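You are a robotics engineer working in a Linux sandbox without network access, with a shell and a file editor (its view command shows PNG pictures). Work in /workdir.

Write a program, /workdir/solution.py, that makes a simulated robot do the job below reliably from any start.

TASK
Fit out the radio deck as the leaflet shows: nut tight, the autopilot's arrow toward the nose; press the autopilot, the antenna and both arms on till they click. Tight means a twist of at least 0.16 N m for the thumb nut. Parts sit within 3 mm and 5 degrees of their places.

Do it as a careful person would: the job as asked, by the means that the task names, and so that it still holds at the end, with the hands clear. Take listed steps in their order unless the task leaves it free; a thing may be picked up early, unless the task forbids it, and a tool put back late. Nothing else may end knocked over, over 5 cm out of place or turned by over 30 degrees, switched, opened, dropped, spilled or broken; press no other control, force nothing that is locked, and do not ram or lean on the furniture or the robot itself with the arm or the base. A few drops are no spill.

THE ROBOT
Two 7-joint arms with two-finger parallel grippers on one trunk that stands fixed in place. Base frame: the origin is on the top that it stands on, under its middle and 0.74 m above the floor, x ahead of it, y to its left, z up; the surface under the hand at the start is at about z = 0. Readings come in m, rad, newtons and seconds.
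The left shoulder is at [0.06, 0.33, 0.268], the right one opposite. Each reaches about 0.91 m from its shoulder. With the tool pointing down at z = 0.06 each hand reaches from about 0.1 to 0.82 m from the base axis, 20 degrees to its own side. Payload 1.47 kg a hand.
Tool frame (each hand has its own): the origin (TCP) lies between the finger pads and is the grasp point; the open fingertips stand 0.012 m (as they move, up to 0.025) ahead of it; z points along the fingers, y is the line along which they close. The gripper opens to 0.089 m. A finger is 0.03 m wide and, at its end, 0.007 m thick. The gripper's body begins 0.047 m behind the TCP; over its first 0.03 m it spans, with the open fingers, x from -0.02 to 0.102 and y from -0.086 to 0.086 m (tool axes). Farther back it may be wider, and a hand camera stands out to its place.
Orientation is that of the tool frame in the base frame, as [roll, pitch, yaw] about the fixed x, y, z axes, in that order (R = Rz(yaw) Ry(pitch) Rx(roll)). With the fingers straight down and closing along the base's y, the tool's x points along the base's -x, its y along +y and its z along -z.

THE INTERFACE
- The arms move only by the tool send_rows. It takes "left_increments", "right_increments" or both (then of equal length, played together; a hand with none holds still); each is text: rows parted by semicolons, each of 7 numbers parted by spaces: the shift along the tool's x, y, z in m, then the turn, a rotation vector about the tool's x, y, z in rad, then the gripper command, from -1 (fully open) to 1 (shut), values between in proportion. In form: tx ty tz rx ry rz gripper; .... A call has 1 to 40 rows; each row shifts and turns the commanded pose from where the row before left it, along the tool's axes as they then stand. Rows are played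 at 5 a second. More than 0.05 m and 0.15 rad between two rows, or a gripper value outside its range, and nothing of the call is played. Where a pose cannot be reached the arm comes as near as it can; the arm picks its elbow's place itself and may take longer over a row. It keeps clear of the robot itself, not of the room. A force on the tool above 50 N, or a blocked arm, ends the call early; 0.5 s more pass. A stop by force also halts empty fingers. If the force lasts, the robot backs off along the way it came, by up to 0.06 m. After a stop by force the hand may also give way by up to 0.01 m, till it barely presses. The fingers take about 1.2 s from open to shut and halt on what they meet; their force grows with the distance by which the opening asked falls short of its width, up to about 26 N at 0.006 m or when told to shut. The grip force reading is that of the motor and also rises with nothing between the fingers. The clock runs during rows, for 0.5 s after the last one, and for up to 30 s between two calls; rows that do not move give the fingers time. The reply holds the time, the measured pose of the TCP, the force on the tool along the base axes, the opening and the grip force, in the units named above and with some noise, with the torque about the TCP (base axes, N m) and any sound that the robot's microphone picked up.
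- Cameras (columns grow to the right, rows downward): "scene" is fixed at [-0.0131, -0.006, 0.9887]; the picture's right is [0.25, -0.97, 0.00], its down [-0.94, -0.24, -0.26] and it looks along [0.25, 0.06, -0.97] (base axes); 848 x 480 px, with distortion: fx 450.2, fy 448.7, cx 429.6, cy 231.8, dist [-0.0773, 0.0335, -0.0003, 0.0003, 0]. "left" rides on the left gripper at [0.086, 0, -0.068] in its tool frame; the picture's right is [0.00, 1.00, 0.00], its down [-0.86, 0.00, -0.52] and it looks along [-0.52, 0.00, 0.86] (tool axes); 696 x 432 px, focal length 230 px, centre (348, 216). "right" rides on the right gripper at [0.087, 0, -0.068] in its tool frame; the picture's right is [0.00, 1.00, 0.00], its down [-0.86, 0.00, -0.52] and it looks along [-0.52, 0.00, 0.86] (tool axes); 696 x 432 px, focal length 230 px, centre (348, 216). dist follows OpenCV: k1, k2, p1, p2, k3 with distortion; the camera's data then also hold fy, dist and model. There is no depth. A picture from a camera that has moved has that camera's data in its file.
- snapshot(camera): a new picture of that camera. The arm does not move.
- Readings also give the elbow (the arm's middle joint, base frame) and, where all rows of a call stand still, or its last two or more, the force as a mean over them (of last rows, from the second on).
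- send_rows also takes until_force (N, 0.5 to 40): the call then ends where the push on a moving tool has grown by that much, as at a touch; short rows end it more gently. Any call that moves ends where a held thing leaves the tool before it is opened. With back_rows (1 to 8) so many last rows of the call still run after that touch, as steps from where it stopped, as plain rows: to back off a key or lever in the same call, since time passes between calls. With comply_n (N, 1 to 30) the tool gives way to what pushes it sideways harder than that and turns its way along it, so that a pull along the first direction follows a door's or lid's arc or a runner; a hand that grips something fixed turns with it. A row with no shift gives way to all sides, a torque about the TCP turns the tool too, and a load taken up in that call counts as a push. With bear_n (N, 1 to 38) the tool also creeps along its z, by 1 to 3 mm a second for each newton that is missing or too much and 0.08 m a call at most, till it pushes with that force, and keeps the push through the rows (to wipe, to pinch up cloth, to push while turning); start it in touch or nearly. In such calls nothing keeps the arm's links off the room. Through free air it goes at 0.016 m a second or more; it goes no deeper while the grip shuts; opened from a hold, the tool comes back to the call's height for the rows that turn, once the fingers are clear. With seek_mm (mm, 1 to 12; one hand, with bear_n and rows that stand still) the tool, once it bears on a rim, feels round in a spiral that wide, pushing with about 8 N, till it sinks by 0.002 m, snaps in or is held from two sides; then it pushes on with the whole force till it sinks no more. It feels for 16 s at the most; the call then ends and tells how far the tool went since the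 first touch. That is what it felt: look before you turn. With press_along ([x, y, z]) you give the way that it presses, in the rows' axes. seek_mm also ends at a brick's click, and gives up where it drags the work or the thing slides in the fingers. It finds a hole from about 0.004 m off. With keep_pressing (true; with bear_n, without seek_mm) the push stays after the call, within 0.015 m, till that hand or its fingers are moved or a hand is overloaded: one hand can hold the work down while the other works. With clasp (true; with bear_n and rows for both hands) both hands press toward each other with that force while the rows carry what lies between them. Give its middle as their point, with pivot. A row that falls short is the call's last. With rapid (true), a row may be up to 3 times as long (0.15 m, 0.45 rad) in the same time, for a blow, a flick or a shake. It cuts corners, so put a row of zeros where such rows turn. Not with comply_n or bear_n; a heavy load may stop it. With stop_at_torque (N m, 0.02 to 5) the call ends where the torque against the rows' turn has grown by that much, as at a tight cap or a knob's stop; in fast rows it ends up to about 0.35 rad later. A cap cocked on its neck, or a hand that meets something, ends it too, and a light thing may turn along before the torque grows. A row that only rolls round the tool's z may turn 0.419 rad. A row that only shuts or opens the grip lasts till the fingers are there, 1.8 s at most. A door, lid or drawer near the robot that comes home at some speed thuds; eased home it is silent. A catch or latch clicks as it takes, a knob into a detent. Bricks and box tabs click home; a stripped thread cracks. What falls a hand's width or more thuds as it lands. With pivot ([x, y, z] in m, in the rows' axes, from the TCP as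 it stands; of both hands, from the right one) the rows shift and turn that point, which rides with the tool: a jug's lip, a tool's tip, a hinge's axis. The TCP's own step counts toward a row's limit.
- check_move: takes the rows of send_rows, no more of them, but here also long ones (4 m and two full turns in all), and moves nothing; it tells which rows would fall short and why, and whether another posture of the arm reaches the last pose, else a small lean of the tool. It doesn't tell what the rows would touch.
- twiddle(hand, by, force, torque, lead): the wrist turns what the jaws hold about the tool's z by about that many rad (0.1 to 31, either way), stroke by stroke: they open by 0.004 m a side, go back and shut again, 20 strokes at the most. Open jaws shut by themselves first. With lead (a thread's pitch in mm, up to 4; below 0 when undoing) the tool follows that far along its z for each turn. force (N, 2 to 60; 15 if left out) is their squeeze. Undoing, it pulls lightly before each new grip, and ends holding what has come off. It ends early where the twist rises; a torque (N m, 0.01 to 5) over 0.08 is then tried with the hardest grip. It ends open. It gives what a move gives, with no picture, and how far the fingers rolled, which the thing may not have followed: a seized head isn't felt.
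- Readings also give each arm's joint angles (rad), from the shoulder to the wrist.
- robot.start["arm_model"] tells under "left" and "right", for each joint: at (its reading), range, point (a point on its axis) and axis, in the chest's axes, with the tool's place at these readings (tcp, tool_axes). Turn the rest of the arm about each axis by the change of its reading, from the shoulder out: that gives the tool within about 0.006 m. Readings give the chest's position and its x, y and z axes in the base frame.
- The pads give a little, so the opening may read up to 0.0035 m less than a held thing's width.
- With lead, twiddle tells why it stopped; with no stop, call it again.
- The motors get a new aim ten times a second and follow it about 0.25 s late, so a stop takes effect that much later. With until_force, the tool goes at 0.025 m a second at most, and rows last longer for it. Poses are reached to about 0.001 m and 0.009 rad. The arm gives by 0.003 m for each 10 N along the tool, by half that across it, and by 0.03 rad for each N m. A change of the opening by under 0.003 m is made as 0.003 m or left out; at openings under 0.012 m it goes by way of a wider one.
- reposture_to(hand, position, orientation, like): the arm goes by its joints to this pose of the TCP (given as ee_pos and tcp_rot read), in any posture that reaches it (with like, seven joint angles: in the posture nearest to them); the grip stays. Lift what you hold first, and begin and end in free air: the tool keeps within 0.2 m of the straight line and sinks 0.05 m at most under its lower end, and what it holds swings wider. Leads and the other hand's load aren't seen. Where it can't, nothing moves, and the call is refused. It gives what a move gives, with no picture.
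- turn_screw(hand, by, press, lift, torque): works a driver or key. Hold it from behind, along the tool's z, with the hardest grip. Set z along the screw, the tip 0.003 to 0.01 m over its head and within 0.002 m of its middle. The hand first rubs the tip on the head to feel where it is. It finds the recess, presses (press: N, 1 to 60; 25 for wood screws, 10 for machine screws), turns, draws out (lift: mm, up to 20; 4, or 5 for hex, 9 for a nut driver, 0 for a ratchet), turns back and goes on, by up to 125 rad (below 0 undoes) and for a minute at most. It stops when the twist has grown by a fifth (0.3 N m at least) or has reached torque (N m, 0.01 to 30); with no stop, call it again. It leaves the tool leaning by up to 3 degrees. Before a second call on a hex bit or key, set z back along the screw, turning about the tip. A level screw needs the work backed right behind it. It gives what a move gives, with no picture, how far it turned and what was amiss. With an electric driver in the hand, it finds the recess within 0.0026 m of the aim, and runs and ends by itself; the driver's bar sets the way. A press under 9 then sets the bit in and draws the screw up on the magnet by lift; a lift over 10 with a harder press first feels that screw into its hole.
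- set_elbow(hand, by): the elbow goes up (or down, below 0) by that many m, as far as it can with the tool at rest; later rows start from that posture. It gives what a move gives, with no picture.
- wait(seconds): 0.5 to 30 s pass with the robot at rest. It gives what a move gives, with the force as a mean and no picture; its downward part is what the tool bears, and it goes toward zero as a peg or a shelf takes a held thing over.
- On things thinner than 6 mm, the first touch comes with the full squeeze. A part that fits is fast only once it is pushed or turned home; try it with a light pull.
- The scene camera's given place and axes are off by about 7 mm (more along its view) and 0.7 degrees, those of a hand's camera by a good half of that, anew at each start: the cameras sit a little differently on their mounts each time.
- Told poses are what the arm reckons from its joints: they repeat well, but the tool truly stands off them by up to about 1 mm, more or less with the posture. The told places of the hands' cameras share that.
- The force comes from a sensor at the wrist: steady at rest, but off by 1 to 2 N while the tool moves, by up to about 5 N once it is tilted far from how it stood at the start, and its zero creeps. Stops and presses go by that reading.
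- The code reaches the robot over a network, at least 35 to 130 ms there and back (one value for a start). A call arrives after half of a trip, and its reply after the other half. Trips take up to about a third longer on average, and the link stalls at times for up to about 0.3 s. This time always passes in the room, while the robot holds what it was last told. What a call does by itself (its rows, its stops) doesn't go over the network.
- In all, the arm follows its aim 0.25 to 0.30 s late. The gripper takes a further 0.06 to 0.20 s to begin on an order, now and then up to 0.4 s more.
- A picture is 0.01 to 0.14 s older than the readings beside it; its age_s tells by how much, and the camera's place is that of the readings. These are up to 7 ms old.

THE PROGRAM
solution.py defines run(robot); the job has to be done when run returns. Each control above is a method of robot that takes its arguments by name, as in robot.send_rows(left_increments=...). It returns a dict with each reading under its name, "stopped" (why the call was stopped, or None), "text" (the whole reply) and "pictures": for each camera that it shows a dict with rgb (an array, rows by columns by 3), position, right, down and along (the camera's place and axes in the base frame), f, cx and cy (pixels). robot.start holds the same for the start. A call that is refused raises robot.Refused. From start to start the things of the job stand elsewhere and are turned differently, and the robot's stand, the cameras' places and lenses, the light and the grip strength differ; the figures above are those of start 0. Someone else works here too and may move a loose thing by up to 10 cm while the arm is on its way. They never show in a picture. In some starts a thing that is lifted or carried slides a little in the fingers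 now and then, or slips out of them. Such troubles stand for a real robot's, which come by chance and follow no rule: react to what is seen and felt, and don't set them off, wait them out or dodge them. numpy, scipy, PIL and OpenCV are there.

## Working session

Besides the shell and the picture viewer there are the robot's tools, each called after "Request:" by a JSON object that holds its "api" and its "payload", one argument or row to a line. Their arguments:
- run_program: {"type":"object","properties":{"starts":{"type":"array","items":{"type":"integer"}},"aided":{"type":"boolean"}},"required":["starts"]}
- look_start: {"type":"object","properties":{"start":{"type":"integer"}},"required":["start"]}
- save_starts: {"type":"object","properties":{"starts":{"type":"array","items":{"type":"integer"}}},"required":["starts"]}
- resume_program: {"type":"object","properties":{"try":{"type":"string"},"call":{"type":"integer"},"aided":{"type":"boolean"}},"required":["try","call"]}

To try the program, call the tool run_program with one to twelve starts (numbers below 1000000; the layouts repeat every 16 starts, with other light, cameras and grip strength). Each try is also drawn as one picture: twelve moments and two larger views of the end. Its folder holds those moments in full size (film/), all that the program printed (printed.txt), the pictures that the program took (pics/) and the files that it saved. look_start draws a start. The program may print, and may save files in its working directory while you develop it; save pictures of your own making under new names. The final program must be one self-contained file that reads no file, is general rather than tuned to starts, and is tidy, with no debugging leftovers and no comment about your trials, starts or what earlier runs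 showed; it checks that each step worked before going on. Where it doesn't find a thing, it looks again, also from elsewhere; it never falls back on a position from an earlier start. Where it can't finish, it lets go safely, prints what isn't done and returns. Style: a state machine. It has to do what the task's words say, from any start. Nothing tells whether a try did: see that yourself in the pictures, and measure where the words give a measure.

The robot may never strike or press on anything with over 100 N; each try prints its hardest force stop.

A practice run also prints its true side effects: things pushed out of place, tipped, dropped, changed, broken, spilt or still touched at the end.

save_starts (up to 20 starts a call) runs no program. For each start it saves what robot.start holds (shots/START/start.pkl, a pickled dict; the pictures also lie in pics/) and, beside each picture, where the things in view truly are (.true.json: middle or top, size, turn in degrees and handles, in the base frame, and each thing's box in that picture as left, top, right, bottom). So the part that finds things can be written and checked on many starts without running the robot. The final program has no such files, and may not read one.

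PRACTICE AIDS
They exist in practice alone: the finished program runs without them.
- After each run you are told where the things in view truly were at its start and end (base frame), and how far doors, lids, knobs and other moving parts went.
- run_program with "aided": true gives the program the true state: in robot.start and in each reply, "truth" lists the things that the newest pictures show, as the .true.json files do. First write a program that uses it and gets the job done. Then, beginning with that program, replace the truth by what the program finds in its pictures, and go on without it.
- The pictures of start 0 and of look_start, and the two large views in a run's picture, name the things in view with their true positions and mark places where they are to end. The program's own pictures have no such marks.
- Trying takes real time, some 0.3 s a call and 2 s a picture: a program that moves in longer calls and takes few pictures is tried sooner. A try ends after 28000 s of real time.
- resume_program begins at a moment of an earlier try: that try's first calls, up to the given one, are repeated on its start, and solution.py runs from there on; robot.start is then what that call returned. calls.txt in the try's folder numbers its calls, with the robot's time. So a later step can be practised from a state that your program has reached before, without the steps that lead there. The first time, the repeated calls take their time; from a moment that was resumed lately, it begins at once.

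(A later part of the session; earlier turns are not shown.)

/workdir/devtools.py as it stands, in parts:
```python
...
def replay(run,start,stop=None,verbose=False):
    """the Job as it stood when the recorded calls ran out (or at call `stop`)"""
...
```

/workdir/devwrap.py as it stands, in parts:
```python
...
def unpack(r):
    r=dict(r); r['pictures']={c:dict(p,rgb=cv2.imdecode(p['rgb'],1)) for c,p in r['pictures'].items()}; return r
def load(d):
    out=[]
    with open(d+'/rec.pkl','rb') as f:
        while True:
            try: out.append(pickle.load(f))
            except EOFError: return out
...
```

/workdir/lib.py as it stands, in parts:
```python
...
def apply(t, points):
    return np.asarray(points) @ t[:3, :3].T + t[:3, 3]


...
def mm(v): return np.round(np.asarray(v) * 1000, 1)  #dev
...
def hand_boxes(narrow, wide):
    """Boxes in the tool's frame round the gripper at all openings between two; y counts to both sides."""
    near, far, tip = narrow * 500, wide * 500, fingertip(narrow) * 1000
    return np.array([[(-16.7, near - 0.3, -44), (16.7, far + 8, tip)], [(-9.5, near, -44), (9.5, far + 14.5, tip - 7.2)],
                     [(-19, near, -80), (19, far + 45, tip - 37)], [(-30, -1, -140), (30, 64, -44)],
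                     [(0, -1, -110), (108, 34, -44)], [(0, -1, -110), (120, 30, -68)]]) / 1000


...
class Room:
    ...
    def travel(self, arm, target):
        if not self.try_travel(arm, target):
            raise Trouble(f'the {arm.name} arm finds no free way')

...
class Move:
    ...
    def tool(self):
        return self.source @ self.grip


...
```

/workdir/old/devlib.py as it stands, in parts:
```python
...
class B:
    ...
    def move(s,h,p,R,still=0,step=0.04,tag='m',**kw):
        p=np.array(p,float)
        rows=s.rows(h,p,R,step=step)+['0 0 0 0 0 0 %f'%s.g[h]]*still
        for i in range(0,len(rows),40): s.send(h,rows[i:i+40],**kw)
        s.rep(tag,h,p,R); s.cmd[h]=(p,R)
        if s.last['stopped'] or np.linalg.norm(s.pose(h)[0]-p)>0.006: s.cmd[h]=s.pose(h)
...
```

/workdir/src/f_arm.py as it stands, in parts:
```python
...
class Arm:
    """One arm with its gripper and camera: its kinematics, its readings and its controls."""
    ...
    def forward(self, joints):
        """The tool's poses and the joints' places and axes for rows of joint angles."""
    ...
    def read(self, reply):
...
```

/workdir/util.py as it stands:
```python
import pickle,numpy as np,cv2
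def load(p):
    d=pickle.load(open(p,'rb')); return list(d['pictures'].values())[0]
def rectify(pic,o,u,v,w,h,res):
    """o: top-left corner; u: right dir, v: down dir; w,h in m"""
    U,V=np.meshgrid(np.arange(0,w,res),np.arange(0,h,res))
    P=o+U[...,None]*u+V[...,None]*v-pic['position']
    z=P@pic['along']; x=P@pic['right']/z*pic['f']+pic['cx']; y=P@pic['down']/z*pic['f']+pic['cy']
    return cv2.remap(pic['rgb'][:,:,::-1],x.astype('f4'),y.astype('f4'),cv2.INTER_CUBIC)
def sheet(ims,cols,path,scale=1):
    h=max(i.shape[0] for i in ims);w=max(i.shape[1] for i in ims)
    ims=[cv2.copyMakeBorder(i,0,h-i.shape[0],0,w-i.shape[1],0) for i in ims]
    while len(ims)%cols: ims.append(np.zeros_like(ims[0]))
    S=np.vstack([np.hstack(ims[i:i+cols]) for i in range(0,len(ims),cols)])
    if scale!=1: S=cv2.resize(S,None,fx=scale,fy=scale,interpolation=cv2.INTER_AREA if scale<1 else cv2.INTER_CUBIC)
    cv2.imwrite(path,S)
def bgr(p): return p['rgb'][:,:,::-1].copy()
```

```bash
cd /workdir && cat src/k_job.py
```

```text
# ---------------------------------------------------------------- the job

class Step:
    """A part's seat on the deck (mm, degrees), and how the part is made fast there.

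    mouth is the height over the seat at which the part may first touch, entered that below which it has found its way in.
    """

    def __init__(self, name, kind, seat, mouth, entered, fastening=None, steepest=32):
        x, y, z, yaw = seat
        self.name, self.kind, self.fastening = name, kind, fastening
        self.seat = flat_pose(x / 1000, y / 1000, rad(yaw), (DECK_TOP + z) / 1000)
        self.mouth, self.entered, self.steepest = mouth / 1000, entered / 1000, rad(steepest)


STEPS = [Step('front servo', SERVO, (0, SLOTS[0], -26.2, 0), 26.2, 2),
         Step('rear servo', SERVO, (0, SLOTS[1], -26.2, 0), 26.2, 2),
         Step('clamp bar', BAR, (STUD_X, 0, 4.1, 90), 20.3, 2),
         Step('thumb nut', NUT, (STUD_X, 0, 16.9, 0), 13.5, 11.6, 'screw', 8),
         Step('front servo arm', SERVO_ARM, (SPLINE_X, SLOTS[0], 12.1, 90), 6.5, 2.5, 'click'),
         Step('rear servo arm', SERVO_ARM, (SPLINE_X, SLOTS[1], 12.1, 90), 6.5, 2.5, 'click'),
         Step('battery', BATTERY, (0, BATTERY_Y, 0, 0), 8.2, 2),
         Step('autopilot', AUTOPILOT, (0, AUTOPILOT_Y, 1.4, 0), 4.8, 3, 'click'),
         Step('antenna', ANTENNA, (0, SOCKET_Y, 2.3, 0), 18.1, 4, 'click', 50)]
NUT_TORQUE, NUT_PITCH = 0.22, 1.5  # N m, mm
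SETBACKS, CARRIES = 5, 20  # allowed for each step


class Job:
    """The state machine: each state does its piece of work and returns the next state."""

    def __init__(self, robot):
        self.arms = self.left, self.right = Arm(robot, 'left'), Arm(robot, 'right')
        self.room = Room(self.arms)
        self.scout = Scout(self.room)
        self.seated = {}
        self.arm, self.step, self.thing, self.move, self.planner = self.left, None, None, None, None
        self.setbacks = self.carries = self.attempts = 0

    def run(self):
        state = self.clear_view
        while state:
            note('STATE', getattr(state, '__name__', 'survey'))  #dev
            try:
                state = state()
            except Trouble as trouble:
                print(f'{self.step.name if self.step else "looking about"}: {trouble}')
                note('TROUBLE', trouble)  #dev
                self.setbacks += 1
                state = self.recover if self.setbacks <= SETBACKS else self.give_up
        undone = [step.name for step in STEPS if step not in self.seated]
        print('Not done: ' + ', '.join(undone) if undone else 'The radio deck is fitted out.')

    # ---- helpers

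    def parking(self, arm):
        if arm is self.left:
            return tool_pose((0.1, 0.72, 0.33), rad(85))
        deck_y = np.inf if self.room.deck.pose is None else self.room.deck.pose[1, 3]
        return tool_pose((0.3, min(-0.33, deck_y - 0.55), 0.4), 0)

    def use(self, arm):
        """Gets the other arm out of the way."""
        if arm is not self.arm:
            self.room.travel(self.arm, self.parking(self.arm))
        self.arm = arm

    def deck_middle(self):
        return apply(self.room.deck.pose, DECK.shape.middle)

    def lift(self, shift=(0, 0, 0)):
        """Takes the load straight up to the height for carrying, after a step aside."""
        arm = self.arm
        aside = shifted(arm.aim, shift)
        rise = CARRY_HEIGHT - apply(aside @ arm.in_hand, arm.load.shape.corners)[:, 2].min()
        if (np.any(shift) and not arm.line(aside, 0.006)) or not arm.line(shifted(aside, Z * max(rise, 0.01)), 0.015):
            raise Trouble('the hand could not lift it')

    def placing(self):
        """The tool's pose that brings the held part to the move's target."""
        return self.move.target @ inverse(self.arm.in_hand)

    def above_target(self):
        return (self.arm.tool - self.placing())[2, 3]

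    def release(self):
        """Opens the jaws just enough and draws them off the part."""
        arm, move = self.arm, self.move
        self.thing.pose, arm.load = move.target, None
        arm.grip(move.width + 2 * move.release)
        arm.line(backed_off(arm.aim, 0.11), 0.015)

    # ---- states: getting to know the room

    def clear_view(self):
        for arm in self.arms[::-1]:
            arm.line(shifted(arm.aim, Z * max(0.01, 0.34 - arm.aim[2, 3])))
        self.room.travel(self.right, self.parking(self.right))
        return self.find_deck

    def find_deck(self):
        for y in (0.22, 0.45, 0.0):
            views = self.scout.looks(self.left, [tool_pose((0.33, y, 0.32), 0, rad(31))])
            if self.scout.find_deck(views):
                self.scout.find_boards(views)
                return functools.partial(self.survey, views)
        raise Trouble('the deck is not to be seen')

    def survey(self, first_views):
        room, scout = self.room, self.scout
        room.travel(self.right, self.parking(self.right))
        views = scout.looks(self.left, scout.circuit(self.left, self.deck_middle()) + scout.overview())
        room.deck.pose = calibrate(self.left, views[:6], room.deck, [], [0.01, 0.01, 0.03])
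        views += first_views
        scout.find_boards(views[-3:])
        for thing in room.loose:
            scout.find(thing, views, scout.bench())
        scout.show(views)
        room.chart(views)
        return self.choose

    def locate(self):
        """Looks for lost things, first round the places where they were and then over the whole bench."""
        room, scout = self.room, self.scout
        self.arm.grip(FULL_OPENING)
        for thing in room.loose:
            if thing.pose is None and thing.near is not None:
                views = scout.looks(self.arm, scout.circuit(self.arm, thing.near))
                scout.review(views, [t for t in room.things() if not t.fixed])
                for lost in room.loose:
                    if lost.pose is None and lost.near is not None:
                        scout.find(lost, views, lost.near[:2] + [[-0.15], [0.15]])
        if any(t.pose is None and (t.near is not None or t is self.thing) for t in room.loose):
            self.use(self.left)
            self.arm.grip(FULL_OPENING)
            views = scout.looks(self.left, scout.overview())
            scout.review(views, [t for t in room.things() if not t.fixed])
            for thing in room.loose:
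                if thing.pose is None:
                    scout.find(thing, views, scout.bench(), count=8)
        if self.thing.pose is None:
            raise Trouble('the part is not to be seen')
        for thing in room.loose:
            thing.near = None
        return self.plan

    # ---- states: bringing a part

    def choose(self):
        self.step = next((step for step in STEPS if step not in self.seated), None)
        if not self.step:
            return self.finish
        note('==== STEP', self.step.name)  #dev
        self.setbacks = self.carries = 0
        self.thing = min((t for t in self.room.loose if t.kind is self.step.kind and not t.fixed), key=lambda t: t.pose is None)
        return self.plan

    def plan(self):
        if self.thing.pose is None or any(t.pose is None and t.near is not None for t in self.room.loose):
            return self.locate
        self.carries += 1
        if self.carries > CARRIES:
            return self.give_up
        self.planner = Planner(self.room, self.arms, self.thing, self.step)
        self.move = self.planner.next_move()
        m = self.move; note('move', m.arm.name, round(m.cost, 1), 'final' if m.final else m.target[:3, 3], 'tip', mm(apply(m.grip, (0, 0, fingertip(m.width)))), 'z', m.grip[:3, 2], m.width, m.spare, m.release, m.way_out)  #dev
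        return self.approach

    def approach(self):
        """Brings the open jaws round the part, making sure on the way that it and its neighbours are still there."""
        move, thing, room, scout = self.move, self.thing, self.room, self.scout
        self.use(move.arm)
        arm = self.arm
        if not arm.calibrated:
            views = scout.looks(arm, scout.circuit(arm, self.deck_middle()))
            calibrate(arm, views, room.deck, room.things(room.deck), [0.001, 0.001, 0.003])
        planned = move.source
        if not room.try_travel(arm, backed_off(move.tool)):
            self.fail_grip('the hand does not get over it')
        arm.grip(move.width + 2 * move.spare)
        top = (apply(inverse(move.grip), thing.shape.corners)[:, 2]).min()
        for short in (max(fingertip(move.width) - top, 0) + 0.014, 0):
            view = scout.look(arm, thing)
            sighting = Sighting(thing.kind, move.source, [view])
            note('hover', diff(move.source, sighting.pose), tell(sighting))  #dev
            if sighting.support < 0.55 or sighting.agreement < 0.08:
                thing.lose(thing.middle)
                raise Trouble('the part is not where it was')
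            thing.pose = move.source = sighting.pose
            neighbours = [t for t in room.things(thing) if not t.fixed and np.linalg.norm(t.middle - thing.middle) < 0.17]
            shift, angle = apart(planned, move.source, thing.shape.middle)
            if not scout.review([view], neighbours) or shift > 0.004 or angle > rad(7):
                return self.withdraw
            goal = along(move.tool, -short)
            start = along(goal, min((inverse(goal) @ arm.aim)[2, 3] + 0.003, -0.004))
            if not arm.play([start, *between(start, goal, 0.012)], until_force=6):
                self.fail_grip('the hand met something on its way down')
        return self.grasp

    def fail_grip(self, why):
        self.room.failures.append((self.arm, self.move.tool))
        raise Trouble(why)

    def grasp(self):
        move, thing, arm = self.move, self.thing, self.arm
        arm.grip(0)
        if not -0.0035 < arm.opening - move.width < 0.002:
            thing.lose(thing.middle)
            arm.grip(move.width + 2 * move.spare)
            raise Trouble('the jaws did not shut on the part')
        arm.load, arm.grasped, thing.pose, self.attempts = thing, arm.opening, None, 0
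        arm.in_hand = inverse(arm.tool) @ move.source
        arm.in_hand[1, 3] = inverse(move.grip)[1, 3]
        self.scout.look(arm)  #dev
        self.lift(move.way_out)
        return self.carry

    def carry(self):
        move = self.move
        rise = max(CARRY_HEIGHT - apply(move.target, self.thing.shape.corners)[:, 2].min(), 0.03)
        self.room.travel(self.arm, shifted(self.placing(), Z * rise))
        return self.align if move.final else self.set_down

    def set_down(self):
        arm = self.arm
        self.scout.in_hand(arm, self.scout.look(arm))
        if arm.line(shifted(self.placing(), Z * 0.014), 0.015, until_force=6):
            arm.line(shifted(self.placing(), -Z * 0.008), 0.002, until_force=2.5)
        note('set down height', mm(self.above_target()))  #dev
        if self.above_target() > 0.012:
            raise Trouble('something is in the way where it was to be put down')
        self.release()
        return self.plan

    # ---- states: fitting a part

    def align(self):
        """Brings the part over its seat, as one picture shows the two, and then does so again from nearer."""
        move, room, arm, scout = self.move, self.room, self.arm, self.scout
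        seat = inverse(room.deck.pose) @ move.target
        self.attempts += 1
        for clearance in (0.006, 0.003):
            view = scout.look(arm, room.deck)
            view.add(self.thing.shape, view.tool @ arm.in_hand)
            deck = Sighting(DECK, room.deck.pose, [view], FIXED)
            note('deck', diff(room.deck.pose, deck.pose, seat[:3, 3]), tell(deck))  #dev
            if deck.support > 0.6:
                move.target = deck.pose @ seat
            scout.show([view])
            if not scout.in_hand(arm, view):
                raise Trouble('it is not made out between the fingers')
            crooked = angle_between(self.placing()[:3, 2], -Z) > rad(4) or np.hypot(*arm.in_hand[:2, 3]) > 0.0025
            if not self.planner.fits_seat(move) or (self.step.fastening == 'screw' and crooked):
                return self.put_aside
            if not arm.line(shifted(self.placing(), Z * (self.step.mouth + clearance)), 0.012, until_force=6):
                raise Trouble('something is in the way over its seat')
        return self.insert

    def insert(self):
        """Lowers the part till it touches, lets it slide in over a chamfer, and feels for the way in from a rim."""
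        step, arm = self.step, self.arm
        arm.clicked = False
        arm.line(shifted(self.placing(), -Z * 0.002), 0.003, until_force=5)
        note('height', mm((arm.tool - self.placing())[:3, 3]))  #dev
        if self.above_target() > step.entered:
            arm.bear_down(8, 14, comply_n=1.5)
            note('slide height', mm((arm.tool - self.placing())[:3, 3]))  #dev
        if self.above_target() > step.entered:
            arm.bear_down(10, 2, seek_mm=4)
            note('seek height', mm((arm.tool - self.placing())[:3, 3]))  #dev
            arm.bear_down(8, 8, comply_n=1.5)
            note('slide height', mm((arm.tool - self.placing())[:3, 3]))  #dev
        if self.above_target() > step.entered:
            raise Trouble('it does not go into its seat')
        return {'click': self.press, 'screw': self.screw}.get(step.fastening, self.let_go)

    def press_home(self):
        """Pushes harder and harder, giving way to the sides, till there is a click."""
        for force in (10, 22, 32, 37):
            if not self.arm.clicked:
                self.arm.bear_down(force, 8, comply_n=2)
                note('press height', mm((self.arm.tool - self.placing())[:3, 3]))  #dev

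    def press(self):
        self.press_home()
        self.release()
        return self.inspect if self.arm.clicked else self.press_from_above

    def press_from_above(self):
        """Presses the part that lies loose in its seat home with the shut fingertips."""
        arm, thing = self.arm, self.thing
        top = apply(thing.pose, Z * thing.shape.corners[:, 2].max()) + Z * fingertip(0)
        tools = np.array([tool_pose(top, heading) for heading in rad(np.arange(0, 360, 30))])
        points = self.room.obstacles(top, 0.06, thing)
        tools = tools[headroom(hand_boxes(0, 0), tools, points) > 0.002]
        tool = min(tools, key=lambda t: self.room.strain(arm, t[None])[0], default=None)
        if tool is None:
            raise Trouble('it did not click, and there is no room to press on it')
        self.room.travel(arm, backed_off(tool, 0.11))
        arm.grip(0)
        arm.line(along(tool, -0.01), 0.012, until_force=5)
        arm.line(along(tool, 0.003), 0.002, until_force=3)
        self.press_home()
        arm.line(backed_off(arm.aim, 0.11), 0.015)
        if not arm.clicked:
            raise Trouble('it does not click')
        return self.inspect

    def screw(self):
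        arm, move = self.arm, self.move
        self.thing.pose = move.target
        for _ in range(6):
            tight = arm.screw_on(25, NUT_TORQUE, NUT_PITCH)
            note('twiddle height', mm((arm.tool - self.placing())[:3, 3]))  #dev
            if tight:
                return self.let_go
        raise Trouble('it does not get tight')

    def let_go(self):
        self.release()
        return self.inspect

    def inspect(self):
        """Makes sure that the part sits in its place: from where the hand is, and in doubt from three sides."""
        arm, thing, scout, seat = self.arm, self.thing, self.scout, self.move.target
        if not scout.fitted(thing, seat, [scout.look(arm)]):
            arm.grip(FULL_OPENING)
            if not scout.fitted(thing, seat, scout.looks(arm, scout.circuit(arm, seat[:3, 3]))):
                raise Trouble('it does not sit in its place')
        self.seated[self.step] = thing
        return self.choose

    def finish(self):
        """Looks the whole deck over once more; a part that has left its place is fitted again."""
        self.use(self.left)
        self.arm.grip(FULL_OPENING)
        views = self.scout.looks(self.arm, self.scout.circuit(self.arm, self.deck_middle(), 0.18))
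        for step, thing in list(self.seated.items()):
            if not self.scout.fitted(thing, thing.pose, views):
                del self.seated[step]
        return self.choose if len(self.seated) < len(STEPS) else None

    # ---- states: setbacks

    def withdraw(self):
        self.arm.line(backed_off(self.arm.aim), 0.015)
        return self.plan if self.step else self.choose

    def put_aside(self):
        """Has the held part laid on the table, to be taken anew."""
        self.lift()
        if not self.planner.put_aside(self.move):
            raise Trouble('there is no place to put it down')
        return self.carry

    def recover(self):
        arm = self.arm
        if not self.left.calibrated:
            return self.clear_view
        if arm.has_lost_load():
            arm.load.lose(apply(arm.tool @ arm.in_hand, arm.load.shape.middle) * (1, 1, 0))
            arm.load = None
        if not arm.load:
            return self.withdraw
        if self.move.final and self.attempts == 1:
            self.lift()
            return self.carry
        return self.put_aside

    def give_up(self):
        """Lowers what is held till it stands on something, lets go of it and takes the hand away."""
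        arm = self.arm
        with contextlib.suppress(Trouble):
            if arm.load:
                self.put_aside()()
        held, arm.load = arm.load and not arm.has_lost_load(), None
        with contextlib.suppress(Trouble):
            if held:
                arm.line(shifted(arm.aim, -Z * arm.aim[2, 3]), 0.006, until_force=3)
            arm.grip(min(arm.opening + 0.008, FULL_OPENING))
            arm.line(backed_off(arm.aim, 0.13), 0.015)


def run(robot):
    Job(robot).run()
```

```bash
cd /workdir && cat devtools.py && cat devwrap.py && cat dev/seq.py lg
```

```text
import sys,glob,pickle,time; sys.path.insert(0,'/workdir')
from lib import *
import lib,devwrap
from util import sheet
OFF={s:k for k,v in {(0.0,0.0):(0,4,6),(0.05,.25):(1,11),(0,.3):(13,),(.05,.15):(8,9,10),(0,.1):(2,),(.05,.05):(3,5,7,12,14,15)}.items() for s in v}
def true_deck(s): return flat_pose(.3117+OFF[s%16][0],.0406+OFF[s%16][1],0)
def views(d):
    """arms, list of views (with .n call number, .truth)"""
    c=devwrap.load(d)
    class R: start=devwrap.unpack(c[0][2])
    arms={h:Arm(R,h) for h in ('left','right')}; out=[]
    for i,(n,k,r) in enumerate(c[1:],1):
        if isinstance(r,str): continue
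        if n=='snapshot' and k['camera'] in arms:
            v=View(devwrap.unpack(r)['pictures'][k['camera']],arms[k['camera']]); v.n=i; v.truth=r.get('truth'); out.append(v)
        elif 'left_ee_pos' in r:
            for a in arms.values(): a.read(r)
    return arms,out
def surveys(): return {int(d.split('start')[1]):d for d in sorted(glob.glob('/workdir/runs/01[01]_start*'))}
def draw(view,items,box=None,scale=1,gain=1.3):
    """items: (shape, world pose[, colour])"""
    im=(view.rgb[:,:,::-1]*gain).clip(0,255).astype('u1')
    if box is None: box=(0,0,im.shape[1],im.shape[0])
    x0,y0,x1,y1=[max(0,int(b)) for b in box]
    im=cv2.resize(im[y0:y1,x0:x1],None,fx=scale,fy=scale,interpolation=cv2.INTER_CUBIC)
    for it in items:
        t=inverse(view.pose)@it[1]; o=Outline(view,it[0],t,(),max(1,4/scale))
        for p in (o.pixels+0.5-(x0,y0))*scale-0.5:
            cv2.circle(im,(int(round(p[0]*8)),int(round(p[1]*8))),5,it[2] if len(it)>2 else (0,255,0),-1,cv2.LINE_AA,3)
    return im
def crop(view,shape,t,size=240,m=1.5,items=None,gain=1.5):
    c=apply(inverse(view.pose)@t,shape.middle); u=view.project(c); r=max(12,shape.radius/c[2]*view.f*m)
    return draw(view,[(shape,t)] if items is None else items,(u[0]-r,u[1]-r,u[0]+r,u[1]+r),size/(2*r),gain)
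def ortho(v,T,x0,x1,y0,y1,z,res=0.4):
    U,V=np.meshgrid(np.arange(y1,y0,-res),np.arange(x1,x0,-res))
    P=apply(inverse(v.pose)@T,np.dstack([V,U,np.full_like(U,z)])/1000)
    im=(v.sample(v.project(P))[:,:,::-1]*1.3).clip(0,255).astype('u1').copy()
    for y in range(int(np.ceil(y0/10))*10+10,y1,10):
        c=int((y1-y)/res); im[::6,c]=(0,255,255)
        if y%20==0: cv2.putText(im,str(y),(c-10,12),0,0.35,(0,0,255))
    for x in range(int(np.ceil(x0/10))*10+10,x1,10):
        r=int((x1-x)/res); im[r,::6]=(0,255,255); cv2.putText(im,str(x),(2,r+4),0,0.35,(0,0,255))
    return im
def replay(run,start,stop=None,verbose=False):
    """the Job as it stood when the recorded calls ran out (or at call `stop`)"""
    lib.note=(lambda *a:print(*a)) if verbose else (lambda *a:None)
    r=devwrap.Replay(f'/workdir/runs/{run:03d}_start{start}',stop); job=Job(r)
    import io,contextlib
    try:
        with contextlib.redirect_stdout(sys.stdout if verbose else io.StringIO()): job.run()
    except devwrap.Diverged as e: print('replay ended:',e,r._n)
    return job
def pics(run,start,calls,name='view/p.png',box=None,scale=1,cols=3):
    c=devwrap.load(f'/workdir/runs/{run:03d}_start{start}'); ims=[]
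    for n in calls:
        im=(next(iter(devwrap.unpack(c[n][2])['pictures'].values()))['rgb'][:,:,::-1]*1.3).clip(0,255).astype('u1')
        if box: im=im[box[1]:box[3],box[0]:box[2]]
        im=cv2.resize(im,None,fx=scale,fy=scale,interpolation=cv2.INTER_CUBIC); cv2.putText(im,str(n),(4,16),0,0.6,(0,255,255),2); ims.append(im)
    while len(ims)%cols and len(ims)>cols: ims.append(ims[0]*0)
    cv2.imwrite('/workdir/'+name,np.vstack([np.hstack(ims[i:i+cols]) for i in range(0,len(ims),cols)]))
"""dev: records every call/reply in rec.pkl (pictures as png bytes) and writes log.txt; can replay"""
import pickle,time,cv2,numpy as np,traceback
np.set_printoptions(suppress=True,linewidth=220,precision=4)
def pack(r):
    r=dict(r); r['pictures']={c:dict(p,rgb=cv2.imencode('.png',p['rgb'])[1]) for c,p in (r.get('pictures') or {}).items() if c!='scene'}; return r
def unpack(r):
    r=dict(r); r['pictures']={c:dict(p,rgb=cv2.imdecode(p['rgb'],1)) for c,p in r['pictures'].items()}; return r
def load(d):
    out=[]
    with open(d+'/rec.pkl','rb') as f:
        while True:
            try: out.append(pickle.load(f))
            except EOFError: return out
class Rec:
    def __init__(s,robot,log):
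        s._r=robot; s.start=robot.start; s.Refused=robot.Refused; s._f=open('rec.pkl','wb'); s._log=log; s._n=0; s._p=0
        pickle.dump(('start',{},pack(robot.start)),s._f)
    def __getattr__(s,name):
        fn=getattr(s._r,name)
        def call(**kw):
            s._n+=1
            try: r=fn(**kw)
            except s.Refused as e:
                pickle.dump((name,kw,str(e)),s._f); s._f.flush(); s._log(f'  #{s._n} {name} REFUSED {e}'); raise
            pickle.dump((name,kw,pack(r)),s._f); s._f.flush()
            s._log(describe(s._n,name,kw,r)); return r
        return call
def describe(n,name,kw,r):
    h=kw.get('hand') or kw.get('camera') or ('left' if 'left_increments' in kw else 'right')
    if name=='snapshot': return f'  #{n} snap {h}'
    if name=='check_move': return f'  #{n} check {r["text"][:200]}'
    o={k:v for k,v in kw.items() if 'increments' not in k and k not in('hand','position','orientation','like')}
    rows=len(kw.get(h+'_increments','').split(';'))
    odd=[l for l in r['text'].split('\n') if l.strip() and not l.startswith(('left_','right_','clock','chest','truth','left joints','right joints')) and l!=r['stopped']]
    return f'  #{n} {name} {h[0]} n={rows} {o or ""} t={r["clock"]} p={r[h+"_ee_pos"]} f={r[h+"_ft_force"]} w={r[h+"_opening"]} q3={r[h+"_joint angles"][2]} {(r["stopped"] or "").replace("the force on the tool changed by as much as was asked; the commanded pose now lies on the row's line, as far along as the tool got","TOUCH")} | '+' '.join(odd)[:400]
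def wrap(run,g):
    def wrapped(robot):
        f=open('log.txt','w'); t0=time.process_time()
        def log(*a): print(*a,file=f); f.flush()
        g['note']=log
        try: run(Rec(robot,log))
        except Exception: log(traceback.format_exc()); raise
        finally: log('cpu',round(time.process_time()-t0,1))
    return wrapped
class Diverged(BaseException): pass
class Replay:
    class Refused(Exception): pass
    def __init__(s,d,stop=None,verbose=False): s._c=load(d); s.start=unpack(s._c[0][2]); s._n=0; s._stop=stop; s._v=verbose
    def __getattr__(s,name):
        def call(**kw):
            s._n+=1
            if s._n>=len(s._c) or s._n==s._stop: raise Diverged('end')
            n,k,r=s._c[s._n]
            if n!=name: raise Diverged(f'{s._n} {name} vs {n}')
            if isinstance(r,str): raise s.Refused(r)
            if s._v: print(describe(s._n,name,k,r))
            return unpack(r)
        return call
from devtools import *
run,st,a,b=map(int,sys.argv[1:5]); c=devwrap.load(f'runs/{run:03d}_start{st}'); R0=None
for n in range(a,b+1):
    name,k,r=c[n]
    if isinstance(r,str) or name=='snapshot': continue
    h='right' if 'right_increments' in k or k.get('hand')=='right' else 'left'
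    R=Rotation.from_euler('xyz',r[h+'_tcp_rot']).as_matrix(); R0=R if R0 is None else R0
    print(n,name[:5],{x:y for x,y in k.items() if x in('bear_n','seek_mm','comply_n','until_force')},mm(r[h+'_ee_pos']),'rot(tool)',np.degrees(turn_vector(R0.T@R)).round(1),'f',r[h+'_ft_force'],'tq',r[h+'_torque'],'w',r[h+'_opening'],r.get('heard',''),r.get('the left tool went since the first touch',''),(r['stopped'] or '')[25:70])
#!/bin/sh
# lg RUN START [from-pattern [n]]
f=$(ls -d /workdir/runs/$(printf %03d $1)_start$2)/log.txt
grep -v "STATE\| snap left\| snap right\|^  File\|^    " $f | sed 's/ n=[0-9]*  t=/ t=/; s/ q3=[-0-9.]*//; s/ *| *$//; s/reposture_to/rp/; s/send_rows/sr/' | awk -v p="${3:-STEP}" '$0~p{f=1} f' | head -${4:-200} | cut -c1-${W:-330}
```

```bash
cd /workdir && ls runs | tail -20 && grep -n "TROUBLE\|blocked\|force" runs/018_start4/log.txt | cut -c1-220 | head -30
```

```text
011_start5
011_start6
011_start7
011_start8
011_start9
012_start0
013_start0
014_start0
015_start0
015_start1
015_start2
015_start3
016_start0
017_start0
018_start17
018_start4
018_start5
018_start6
018_start7
018_start8
55:  #26 send_rows l n=4 {'until_force': 6} t=48.2 p=[0.1208, 0.0164, 0.0838] f=[-0.1, 0.0, 0.2] w=0.032 q3=0.033  | 
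58:  #28 send_rows l n=4 {'until_force': 6} t=50.6 p=[0.1209, 0.0161, 0.0528] f=[-0.3, 0.0, 0.0] w=0.032 q3=0.04  | 
70:  #34 send_rows l n=4 {'until_force': 6} t=58.4 p=[0.3166, 0.0691, 0.0931] f=[-0.1, -0.3, -0.6] w=0.0201 q3=0.026  | 
75:  #36 send_rows l n=1 {'until_force': 6} t=59.6 p=[0.3167, 0.0689, 0.0899] f=[0.0, -0.5, -0.4] w=0.0201 q3=0.028  | 
77:  #37 send_rows l n=11 {'until_force': 5} t=62.7 p=[0.317, 0.0689, 0.0609] f=[0.3, -0.6, 0.4] w=0.0201 q3=0.031 stopped in row 11 (left hand): TOUCH | 
94:  #44 send_rows l n=4 {'until_force': 6} t=71.3 p=[0.3165, -0.2224, 0.0832] f=[0.1, -0.6, 0.1] w=0.032 q3=-0.007  | 
97:  #46 send_rows l n=4 {'until_force': 6} t=73.5 p=[0.3164, -0.2225, 0.0528] f=[0.3, -0.3, -0.1] w=0.032 q3=-0.003  | 
109:  #52 send_rows l n=4 {'until_force': 6} t=81.7 p=[0.3174, 0.0132, 0.0934] f=[-0.1, -0.4, -0.5] w=0.0201 q3=0.002  | 
114:  #54 send_rows l n=1 {'until_force': 6} t=83.1 p=[0.3172, 0.0129, 0.0895] f=[0.1, 0.0, -0.4] w=0.0201 q3=0.002  | 
116:  #55 send_rows l n=11 {'until_force': 5} t=86.2 p=[0.3182, 0.0128, 0.0609] f=[-0.2, -0.2, 0.4] w=0.0201 q3=0.005 stopped in row 11 (left hand): TOUCH | 
133:  #62 send_rows l n=7 {'until_force': 6} t=97.2 p=[0.2516, -0.0993, 0.0509] f=[0.0, -0.3, -0.2] w=0.026 q3=0.035  | 
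136:  #64 send_rows l n=3 {'until_force': 6} t=99.1 p=[0.2516, -0.099, 0.031] f=[-0.1, -0.6, -0.1] w=0.026 q3=0.035  | 
148:  #70 send_rows l n=2 {'until_force': 6} t=106.7 p=[0.3023, 0.045, 0.0961] f=[0.0, -0.5, -0.3] w=0.0128 q3=-0.051  | 
153:  #72 send_rows l n=1 {'until_force': 6} t=108.0 p=[0.3036, 0.045, 0.0934] f=[-0.1, -0.4, -0.3] w=0.0128 q3=-0.052  | 
155:  #73 send_rows l n=9 {'until_force': 5} t=110.7 p=[0.3032, 0.0446, 0.069] f=[-0.3, 0.0, 0.5] w=0.0128 q3=-0.047 stopped in row 9 (left hand): TOUCH | 
172:  #80 send_rows l n=6 {'until_force': 6} t=122.0 p=[0.4009, 0.2212, 0.0632] f=[0.0, -0.7, -0.1] w=0.0376 q3=-0.003  | 
175:  #82 send_rows l n=4 {'until_force': 6} t=124.3 p=[0.4001, 0.2214, 0.034] f=[-0.4, -0.3, -0.2] w=0.0376 q3=-0.003  | 
186:  #88 send_rows l n=5 {'until_force': 6} t=134.8 p=[0.4214, 0.1773, 0.0473] f=[0.2, -1.2, -0.9] w=0.0245 q3=-0.031  | 
187:  #89 send_rows l n=11 {'until_force': 2.5} t=137.4 p=[0.4219, 0.1777, 0.0313] f=[0.5, -1.1, -0.5] w=0.0245 q3=-0.021 stopped in row 10 (left hand): TOUCH | 
198:  #95 send_rows l n=7 {'until_force': 6} t=148.8 p=[0.4147, 0.14, 0.0568] f=[-0.1, -0.3, 0.6] w=0.0376 q3=0.009  | 
201:  #97 send_rows l n=4 {'until_force': 6} t=151.1 p=[0.417, 0.1544, 0.0313] f=[0.0, -0.5, 0.5] w=0.0376 q3=-0.012  | 
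211:  #103 send_rows l n=5 {'until_force': 6} t=160.9 p=[0.4221, 0.1821, 0.0445] f=[0.4, -1.3, -0.9] w=0.0245 q3=-0.024  | 
212:  #104 send_rows l n=11 {'until_force': 2.5} t=163.0 p=[0.4218, 0.1815, 0.0334] f=[0.5, -0.8, -0.7] w=0.0245 q3=-0.017 stopped in row 7 (left hand): TOUCH | 
223:  #110 send_rows l n=6 {'until_force': 6} t=173.7 p=[0.4194, 0.1699, 0.0585] f=[-0.2, -0.5, 0.0] w=0.0376 q3=0.18  | 
226:TROUBLE the part is not where it was
247:  #123 send_rows l n=6 {'until_force': 6} t=195.6 p=[0.441, 0.2215, 0.0589] f=[0.0, -0.5, -0.1] w=0.0376 q3=-0.154  | 
250:  #125 send_rows l n=3 {'until_force': 6} t=197.7 p=[0.4414, 0.2216, 0.0326] f=[0.0, -0.5, 0.2] w=0.0376 q3=-0.145  | 
262:  #131 send_rows l n=2 {'until_force': 6} t=204.9 p=[0.3033, 0.0399, 0.1026] f=[-0.2, -0.4, 0.2] w=0.0245 q3=0.047  | 
267:  #133 send_rows l n=1 {'until_force': 6} t=206.1 p=[0.3034, 0.04, 0.0997] f=[-0.2, -0.5, 0.1] w=0.0245 q3=0.047  | 
269:  #134 send_rows l n=7 {'until_force': 5} t=207.5 p=[0.3037, 0.0402, 0.0941] f=[-0.5, 0.3, 0.5] w=0.0245 q3=0.047 stopped in row 4 (left hand): TOUCH | 
```

```bash
cd /workdir && W=260 ./lg 18 4 "STEP antenna" 70; cat > /tmp/a.py <<'E'
from devtools import *
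c=devwrap.load('runs/018_start4')
class R: start=devwrap.unpack(c[0][2])
a=Arm(R,'left'); print(a.pivots,a.zero_tool)
for n,(name,k,r) in enumerate(c):
    if isinstance(r,dict) and r.get('stopped') and 'asked' not in r['stopped'] and name!='twiddle':
        a.read(r); t,p,_=a.forward(a.joints[None]); print(n,r['stopped'][:100],r['left_ft_force']); print(mm(p[0,3:]),mm(t[0,:3,3]),t[0,:3,2],t[0,:3,0])
E
./py /tmp/a.py
```

```text
==== STEP antenna
move left 9.0 [0.4946 0.3208 0.0042] tip [ 3.   0.  49.9] z [1. 0. 0.] 0.042 0.006 0.006 [0. 0. 0.]
  #225 rp l t=505.6 p=[0.4125, 0.2382, 0.1554] f=[-0.1, -0.8, 0.2] w=0.042
  #226 rp l t=508.7 p=[0.505, 0.3513, 0.1147] f=[-0.3, -0.4, -0.1] w=0.042
  #227 sr l t=509.9 p=[0.505, 0.3511, 0.1146] f=[0.0, -0.4, 0.2] w=0.0541
hover [ 1.   0.2 -0. ] [-0.   0.  -0.1] sup 0.87 agr 0.46 px 2568 share 1.00 sd [0.2 0.2 0.4]
  #229 sr l n=4 {'until_force': 6} t=512.4 p=[0.505, 0.3511, 0.0792] f=[0.1, -0.7, 0.3] w=0.0541
hover [-0.2 -0.1 -0.1] [0.  0.  0.1] sup 0.91 agr 0.46 px 4068 share 1.00 sd [0.2 0.2 0.3]
  #231 sr l n=4 {'until_force': 6} t=514.9 p=[0.505, 0.3511, 0.0409] f=[0.1, -0.8, 0.4] w=0.0541
  #232 sr l t=517.0 p=[0.505, 0.3512, 0.0409] f=[0.2, -0.7, 0.6] w=0.042
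  #234 sr l t=519.1 p=[0.5048, 0.3515, 0.1251] f=[0.1, -0.6, -0.3] w=0.042
  #235 rp l t=522.3 p=[0.3296, 0.343, 0.1403] f=[0.3, -0.3, 0.3] w=0.042
  #236 rp l t=525.3 p=[0.5327, 0.3343, 0.1256] f=[0.6, 0.3, 0.1] w=0.042
  loose * [0.1 0.5 0.5] [-0.  -0.3  0.1] sup 0.99 agr 0.40 px 7428 share 1.00 sd [0.2 0.1 0.3]
in hand [0.1 0.5 0.4] [-0.  -0.   0.1] sup 0.99 agr 0.39 px 7452 share 1.00 sd [0.2 0.1 0.2]
  #238 sr l n=5 {'until_force': 6} t=529.0 p=[0.5321, 0.3339, 0.0543] f=[0.3, -0.1, 0.3] w=0.042
  #239 sr l n=12 {'until_force': 2.5} t=531.7 p=[0.5322, 0.3336, 0.0402] f=[0.2, -0.6, 1.1] w=0.042 stopped in row 10 (left hand): TOUCH
set down height -0.3
  #240 sr l t=532.9 p=[0.5322, 0.3336, 0.0401] f=[0.4, -0.3, 0.2] w=0.0536
  #241 sr l t=535.2 p=[0.4969, 0.3202, 0.1399] f=[0.4, -0.5, 0.4] w=0.0536
move left 2.9 final tip [-3.5  0.  46.4] z [-0.7071  0.     -0.7071] 0.042 0.006 0.003 [0. 0. 0.]
  #242 rp l t=538.1 p=[0.3299, 0.3358, 0.1544] f=[0.2, -0.4, 0.4] w=0.0536
  #243 rp l t=541.1 p=[0.5519, 0.3481, 0.1294] f=[-0.1, -1.1, -0.1] w=0.0536 stopped (left hand): the arm was blocked (hand on something outside); the commanded pose is now the measured one | the left wrist leant on something, up to 99 N hardest press of base,
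TROUBLE the left arm was stopped on its way
  #244 sr l t=542.3 p=[0.5636, 0.352, 0.1593] f=[0.2, -1.1, 0.0] w=0.0536  | the left wrist leant on something, up to 8 N hardest press of base, trunk or arm so far: 31 N stops so far: 1
move left 2.9 final tip [-3.5  0.  46.4] z [-0.7071  0.     -0.7071] 0.042 0.006 0.003 [0. 0. 0.]
  #245 rp l t=543.7 p=[0.5654, 0.352, 0.1585] f=[0.4, -1.2, 0.1] w=0.0536 stopped (left hand): the arm was blocked (hand on something outside); the commanded pose is now the measured one | the left wrist leant on something, up to 49 N hardest press of base, tr
TROUBLE the left arm was stopped on its way
  #246 sr l t=544.7 p=[0.5613, 0.3517, 0.1609] f=[-0.1, -1.4, -0.4] w=0.0536 stopped in row 2 (left hand): the arm was blocked (hand on something outside); the commanded pose is now the measured one | the left wrist leant on something, up to 55 N hardest press
move left 2.9 final tip [-3.5  0.  46.4] z [-0.7071  0.     -0.7071] 0.042 0.006 0.003 [0. 0. 0.]
  #247 rp l t=546.1 p=[0.5631, 0.351, 0.16] f=[0.4, -1.3, -0.2] w=0.0536 stopped (left hand): the arm was blocked (hand on something outside); the commanded pose is now the measured one | the left wrist leant on something, up to 54 N hardest press of base, tru
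TROUBLE the left arm was stopped on its way
  #248 sr l t=547.0 p=[0.5604, 0.3508, 0.1616] f=[0.1, -1.1, -0.1] w=0.0536 stopped in row 2 (left hand): the arm was blocked (hand on something outside); the commanded pose is now the measured one | the left wrist leant on something, up to 53 N hardest press 
move left 2.9 final tip [-3.5  0.  46.4] z [-0.7071  0.     -0.7071] 0.042 0.006 0.003 [0. 0. 0.]
  #249 rp l t=548.5 p=[0.5615, 0.3504, 0.1609] f=[0.1, -1.1, -0.2] w=0.0536 stopped (left hand): the arm was blocked (hand on something outside); the commanded pose is now the measured one | the left wrist leant on something, up to 50 N hardest press of base, 
TROUBLE the left arm was stopped on its way
  #250 sr l t=549.5 p=[0.5584, 0.3504, 0.1629] f=[0.2, -1.0, -0.1] w=0.0536 stopped in row 2 (left hand): the arm was blocked (hand on something outside); the commanded pose is now the measured one | the left wrist leant on something, up to 51 N hardest press 
move left 2.9 final tip [-3.5  0.  46.4] z [-0.7071  0.     -0.7071] 0.042 0.006 0.003 [0. 0. 0.]
  #251 rp l t=550.8 p=[0.5602, 0.3499, 0.1619] f=[0.4, -1.1, -0.1] w=0.0536 stopped (left hand): the arm was blocked (hand on something outside); the commanded pose is now the measured one | the left wrist leant on something, up to 51 N hardest press of base, 
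TROUBLE the left arm was stopped on its way
  #252 sr l t=551.8 p=[0.5568, 0.3495, 0.1641] f=[0.2, -1.3, -0.1] w=0.0536 stopped in row 2 (left hand): the arm was blocked (hand on something outside); the commanded pose is now the measured one | the left wrist leant on something, up to 47 N hardest press 
move left 2.9 final tip [-3.5  0.  46.4] z [-0.7071  0.     -0.7071] 0.042 0.006 0.003 [0. 0. 0.]
  #253 rp l t=553.1 p=[0.5582, 0.3489, 0.1633] f=[-0.1, -1.2, -0.2] w=0.0536 stopped (left hand): the arm was blocked (hand on something outside); the commanded pose is now the measured one | the left wrist leant on something, up to 47 N hardest press of base,
TROUBLE the left arm was stopped on its way
  #254 sr l t=554.1 p=[0.5581, 0.3488, 0.1634] f=[0.1, -1.2, 0.0] w=0.0615  | the left wrist leant on something, up to 9 N hardest press of base, trunk or arm so far: 55 N stops so far: 10
  #255 sr l t=555.1 p=[0.5546, 0.3484, 0.1655] f=[0.0, -1.2, -0.3] w=0.0615 stopped in row 3 (left hand): the arm was blocked (hand on something outside); the commanded pose is now the measured one | the left wrist leant on something, up to 52 N hardest press 
cpu 46.8
[[ 0.06    0.33    0.2679]
 [ 0.06    0.33    0.2679]
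 [-0.0295  0.1987  0.5141]
 [ 0.0149  0.2132  0.538 ]
 [ 0.331   0.3603  0.5804]
 [ 0.331   0.3603  0.5804]
 [ 0.3976  0.3968  0.4833]] [[-1.     -0.0015 -0.0003  0.3975]
 [-0.0015  1.     -0.0009  0.3967]
 [ 0.0003 -0.0009 -1.      0.3335]
 [ 0.      0.      0.      1.    ]]
243 stopped (left hand): the arm was blocked (hand on something outside); the commanded pose is now the  [-0.1, -1.1, -0.1]
[[244.8 341.3 501. ]
 [575.3 370.2 385.8]
 [575.3 370.2 385.8]
 [608.1 366.1 267. ]] [551.5 348.2 129.5] [-0.3784 -0.1196 -0.9179] [ 0.8893  0.2281 -0.3963]
245 stopped (left hand): the arm was blocked (hand on something outside); the commanded pose is now the  [0.4, -1.2, 0.1]
[[248.4 342.6 498.1]
 [588.  374.4 414.1]
 [588.  374.4 414.1]
 [621.4 370.  295.5]] [565.4 351.8 157.8] [-0.3742 -0.1213 -0.9194] [ 0.8887  0.2361 -0.3929]
246 stopped in row 2 (left hand): the arm was blocked (hand on something outside); the commanded pose is [-0.1, -1.4, -0.4]
[[248.  342.5 498.4]
 [588.1 374.4 416.9]
 [588.1 374.4 416.9]
 [619.7 369.8 297.8]] [561.6 351.7 160.9] [-0.3883 -0.1208 -0.9136] [ 0.8829  0.2355 -0.4063]
247 stopped (left hand): the arm was blocked (hand on something outside); the commanded pose is now the  [0.4, -1.3, -0.2]
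[[248.4 342.6 498.1]
 [588.2 374.4 415.1]
 [588.2 374.4 415.1]
 [620.3 369.7 296.2]] [562.8 351.2 159.1] [-0.3842 -0.1233 -0.915 ] [ 0.8833  0.2393 -0.4031]
248 stopped in row 2 (left hand): the arm was blocked (hand on something outside); the commanded pose is [0.1, -1.1, -0.1]
[[248.  342.5 498.4]
 [588.2 374.4 417.5]
 [588.2 374.4 417.5]
 [619.3 369.5 298.4]] [560.6 350.8 161.8] [-0.3924 -0.1243 -0.9114] [ 0.8794  0.2395 -0.4113]
249 stopped (left hand): the arm was blocked (hand on something outside); the commanded pose is now the  [0.1, -1.1, -0.2]
[[248.  342.5 498.4]
 [588.1 374.4 416.9]
 [588.1 374.4 416.9]
 [619.8 369.4 297.8]] [561.8 350.5 161. ] [-0.3876 -0.1258 -0.9132] [ 0.8806  0.2423 -0.4071]
250 stopped in row 2 (left hand): the arm was blocked (hand on something outside); the commanded pose is [0.2, -1.0, -0.1]
[[248.  342.5 498.4]
 [588.5 374.4 418.6]
 [588.5 374.4 418.6]
 [618.6 369.3 299.1]] [558.8 350.5 163.1] [-0.3997 -0.125  -0.9081] [ 0.8759  0.2402 -0.4186]
251 stopped (left hand): the arm was blocked (hand on something outside); the commanded pose is now the  [0.4, -1.1, -0.1]
[[248.  342.5 498.4]
 [588.2 374.4 417.5]
 [588.2 374.4 417.5]
 [619.1 369.1 298.3]] [560.2 349.8 161.9] [-0.3937 -0.1284 -0.9102] [ 0.8765  0.2461 -0.4138]
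252 stopped in row 2 (left hand): the arm was blocked (hand on something outside); the commanded pose is [0.2, -1.3, -0.1]
[[248.  342.5 498.4]
 [588.6 374.4 419.2]
 [588.6 374.4 419.2]
 [617.9 368.8 299.6]] [557.1 349.3 164.1] [-0.4064 -0.1297 -0.9044] [ 0.8711  0.2438 -0.4264]
253 stopped (left hand): the arm was blocked (hand on something outside); the commanded pose is now the  [-0.1, -1.2, -0.2]
[[248.  342.5 498.4]
 [588.5 374.4 418.6]
 [588.5 374.4 418.6]
 [618.3 368.7 299.1]] [558.2 349.  163.3] [-0.4016 -0.1312 -0.9064] [ 0.8718  0.2485 -0.4222]
255 stopped in row 3 (left hand): the arm was blocked (hand on something outside); the commanded pose is [0.0, -1.2, -0.3]
[[248.  342.5 498.4]
 [588.9 374.4 420.3]
 [588.9 374.4 420.3]
 [616.8 368.3 300.4]] [554.6 348.4 165.6] [-0.4161 -0.1327 -0.8996] [ 0.8652  0.2468 -0.4365]
```

```bash
cd /workdir && ls runs/018_start4 runs/018_start4/film; grep board runs/018_start4/log.txt
```

```text
runs/018_start4:
calls.txt
film
film.png
log.txt
pics
printed.txt
rec.pkl
solution.py

runs/018_start4/film:
00_0s.png
01_21s.png
02_56s.png
03_74s.png
04_97s.png
05_114s.png
06_149s.png
07_175s.png
08_270s.png
09_398s.png
10_491s.png
11_555s.png
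board 23005 [0.4763 0.0296]
board 5326 [0.4935 0.6619]
board 1609 [ 0.4822 -0.4885]
board 87496 [0.4751 0.0335]
board 12872 [0.4885 0.726 ]
board 11790 [ 0.4813 -0.2971]
```

View /workdir/runs/018_start4/film/11_555s.png

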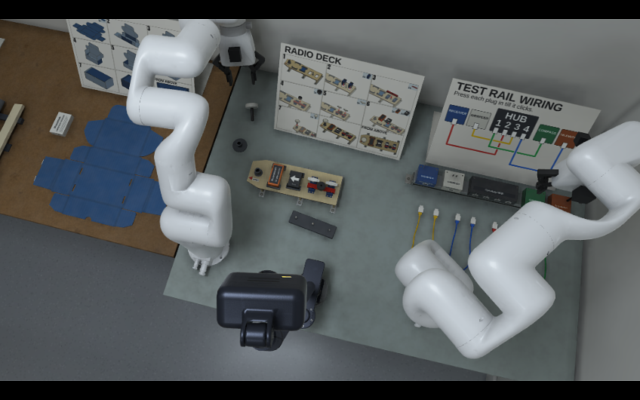

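```bash
cd /workdir && cat > /tmp/a.py <<'E'
from devtools import *
for st,stop in ((6,70),(8,72)):
    print(open(f'runs/018_start{st}/log.txt').read().split('no free way')[0][-900:])
    j=replay(18,st,stop); arm=j.arm; room=j.room
    print('load',arm.load and arm.load.kind.name, j.move.final, mm(arm.tool[:3,3]))
    boxes = hand_boxes(0.011, arm.opening)
    corners = apply(arm.in_hand, arm.load.shape.corners); corners[:, 1] = np.abs(corners[:, 1]); print(mm(corners.min(0)),mm(corners.max(0)))
E
./py /tmp/a.py | cut -c1-250
```

```text
ture_to l n=1  t=107.1 p=[0.1596, 0.2224, 0.1147] f=[0.2, -0.2, 0.1] w=0.026 q3=0.026  | 
  #62 send_rows l n=1  t=107.9 p=[0.1598, 0.2221, 0.1148] f=[0.1, -0.2, 0.1] w=0.026 q3=0.026  | 
  #63 snap left
hover [ 0.1  0.3 -0. ] [-0. -0.  0.] sup 1.00 agr 0.61 px 1168 share 1.00 sd [0.2 0.6 0.4]
  #64 send_rows l n=6 {'until_force': 6} t=111.2 p=[0.1587, 0.2489, 0.0697] f=[0.1, 0.0, 0.3] w=0.026 q3=0.007  | 
  #65 snap left
hover [-0.1  0.5 -0.1] [ 0. -0. -0.] sup 1.00 agr 0.60 px 1799 share 1.00 sd [0.1 0.5 0.3]
  #66 send_rows l n=5 {'until_force': 6} t=114.1 p=[0.1582, 0.2711, 0.0314] f=[0.4, 0.0, 0.3] w=0.026 q3=-0.007  | 
STATE grasp
  #67 send_rows l n=1  t=115.5 p=[0.1582, 0.2711, 0.0314] f=[0.2, -0.1, 0.4] w=0.0127 q3=-0.007  | 
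  #68 snap left
  #69 send_rows l n=6  t=117.8 p=[0.1581, 0.2714, 0.1162] f=[0.0, 0.0, -0.4] w=0.0127 q3=-0.017  | 
STATE carry
TROUBLE the left arm finds 
replay ended: end 70
load clamp bar True [158.1 271.4 116.2]
[-28.2   5.7  -5.2] [52.3  6.6 48.6]
o l n=1  t=103.2 p=[0.1502, 0.1739, 0.115] f=[0.0, -0.3, -0.4] w=0.0259 q3=0.03  | 
  #64 send_rows l n=1  t=104.0 p=[0.1507, 0.1738, 0.1151] f=[0.3, 0.0, -0.3] w=0.0259 q3=0.026  | 
  #65 snap left
hover [-0.3  0.5 -0.1] [-0.  -0.   0.2] sup 1.00 agr 0.59 px 1104 share 1.00 sd [0.5 0.4 0.4]
  #66 send_rows l n=6 {'until_force': 6} t=107.4 p=[0.1289, 0.1936, 0.0654] f=[0.2, -0.2, 0.0] w=0.0259 q3=0.047  | 
  #67 snap left
hover [-0.4  0.3 -0.1] [ 0.   0.  -0.2] sup 1.00 agr 0.59 px 1700 share 1.00 sd [0.5 0.4 0.3]
  #68 send_rows l n=5 {'until_force': 6} t=110.1 p=[0.1132, 0.2068, 0.0314] f=[0.1, -0.1, -0.1] w=0.0259 q3=0.063  | 
STATE grasp
  #69 send_rows l n=1  t=111.5 p=[0.1132, 0.2068, 0.0315] f=[0.1, -0.4, 0.0] w=0.013 q3=0.063  | 
  #70 snap left
  #71 send_rows l n=6  t=113.7 p=[0.1138, 0.206, 0.1171] f=[0.3, 0.3, -0.7] w=0.013 q3=0.058  | 
STATE carry
TROUBLE the left arm finds 
replay ended: end 72
load clamp bar True [113.8 206.  117.1]
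[-35.2   5.6  -0.8] [45.3  6.6 53. ]
```

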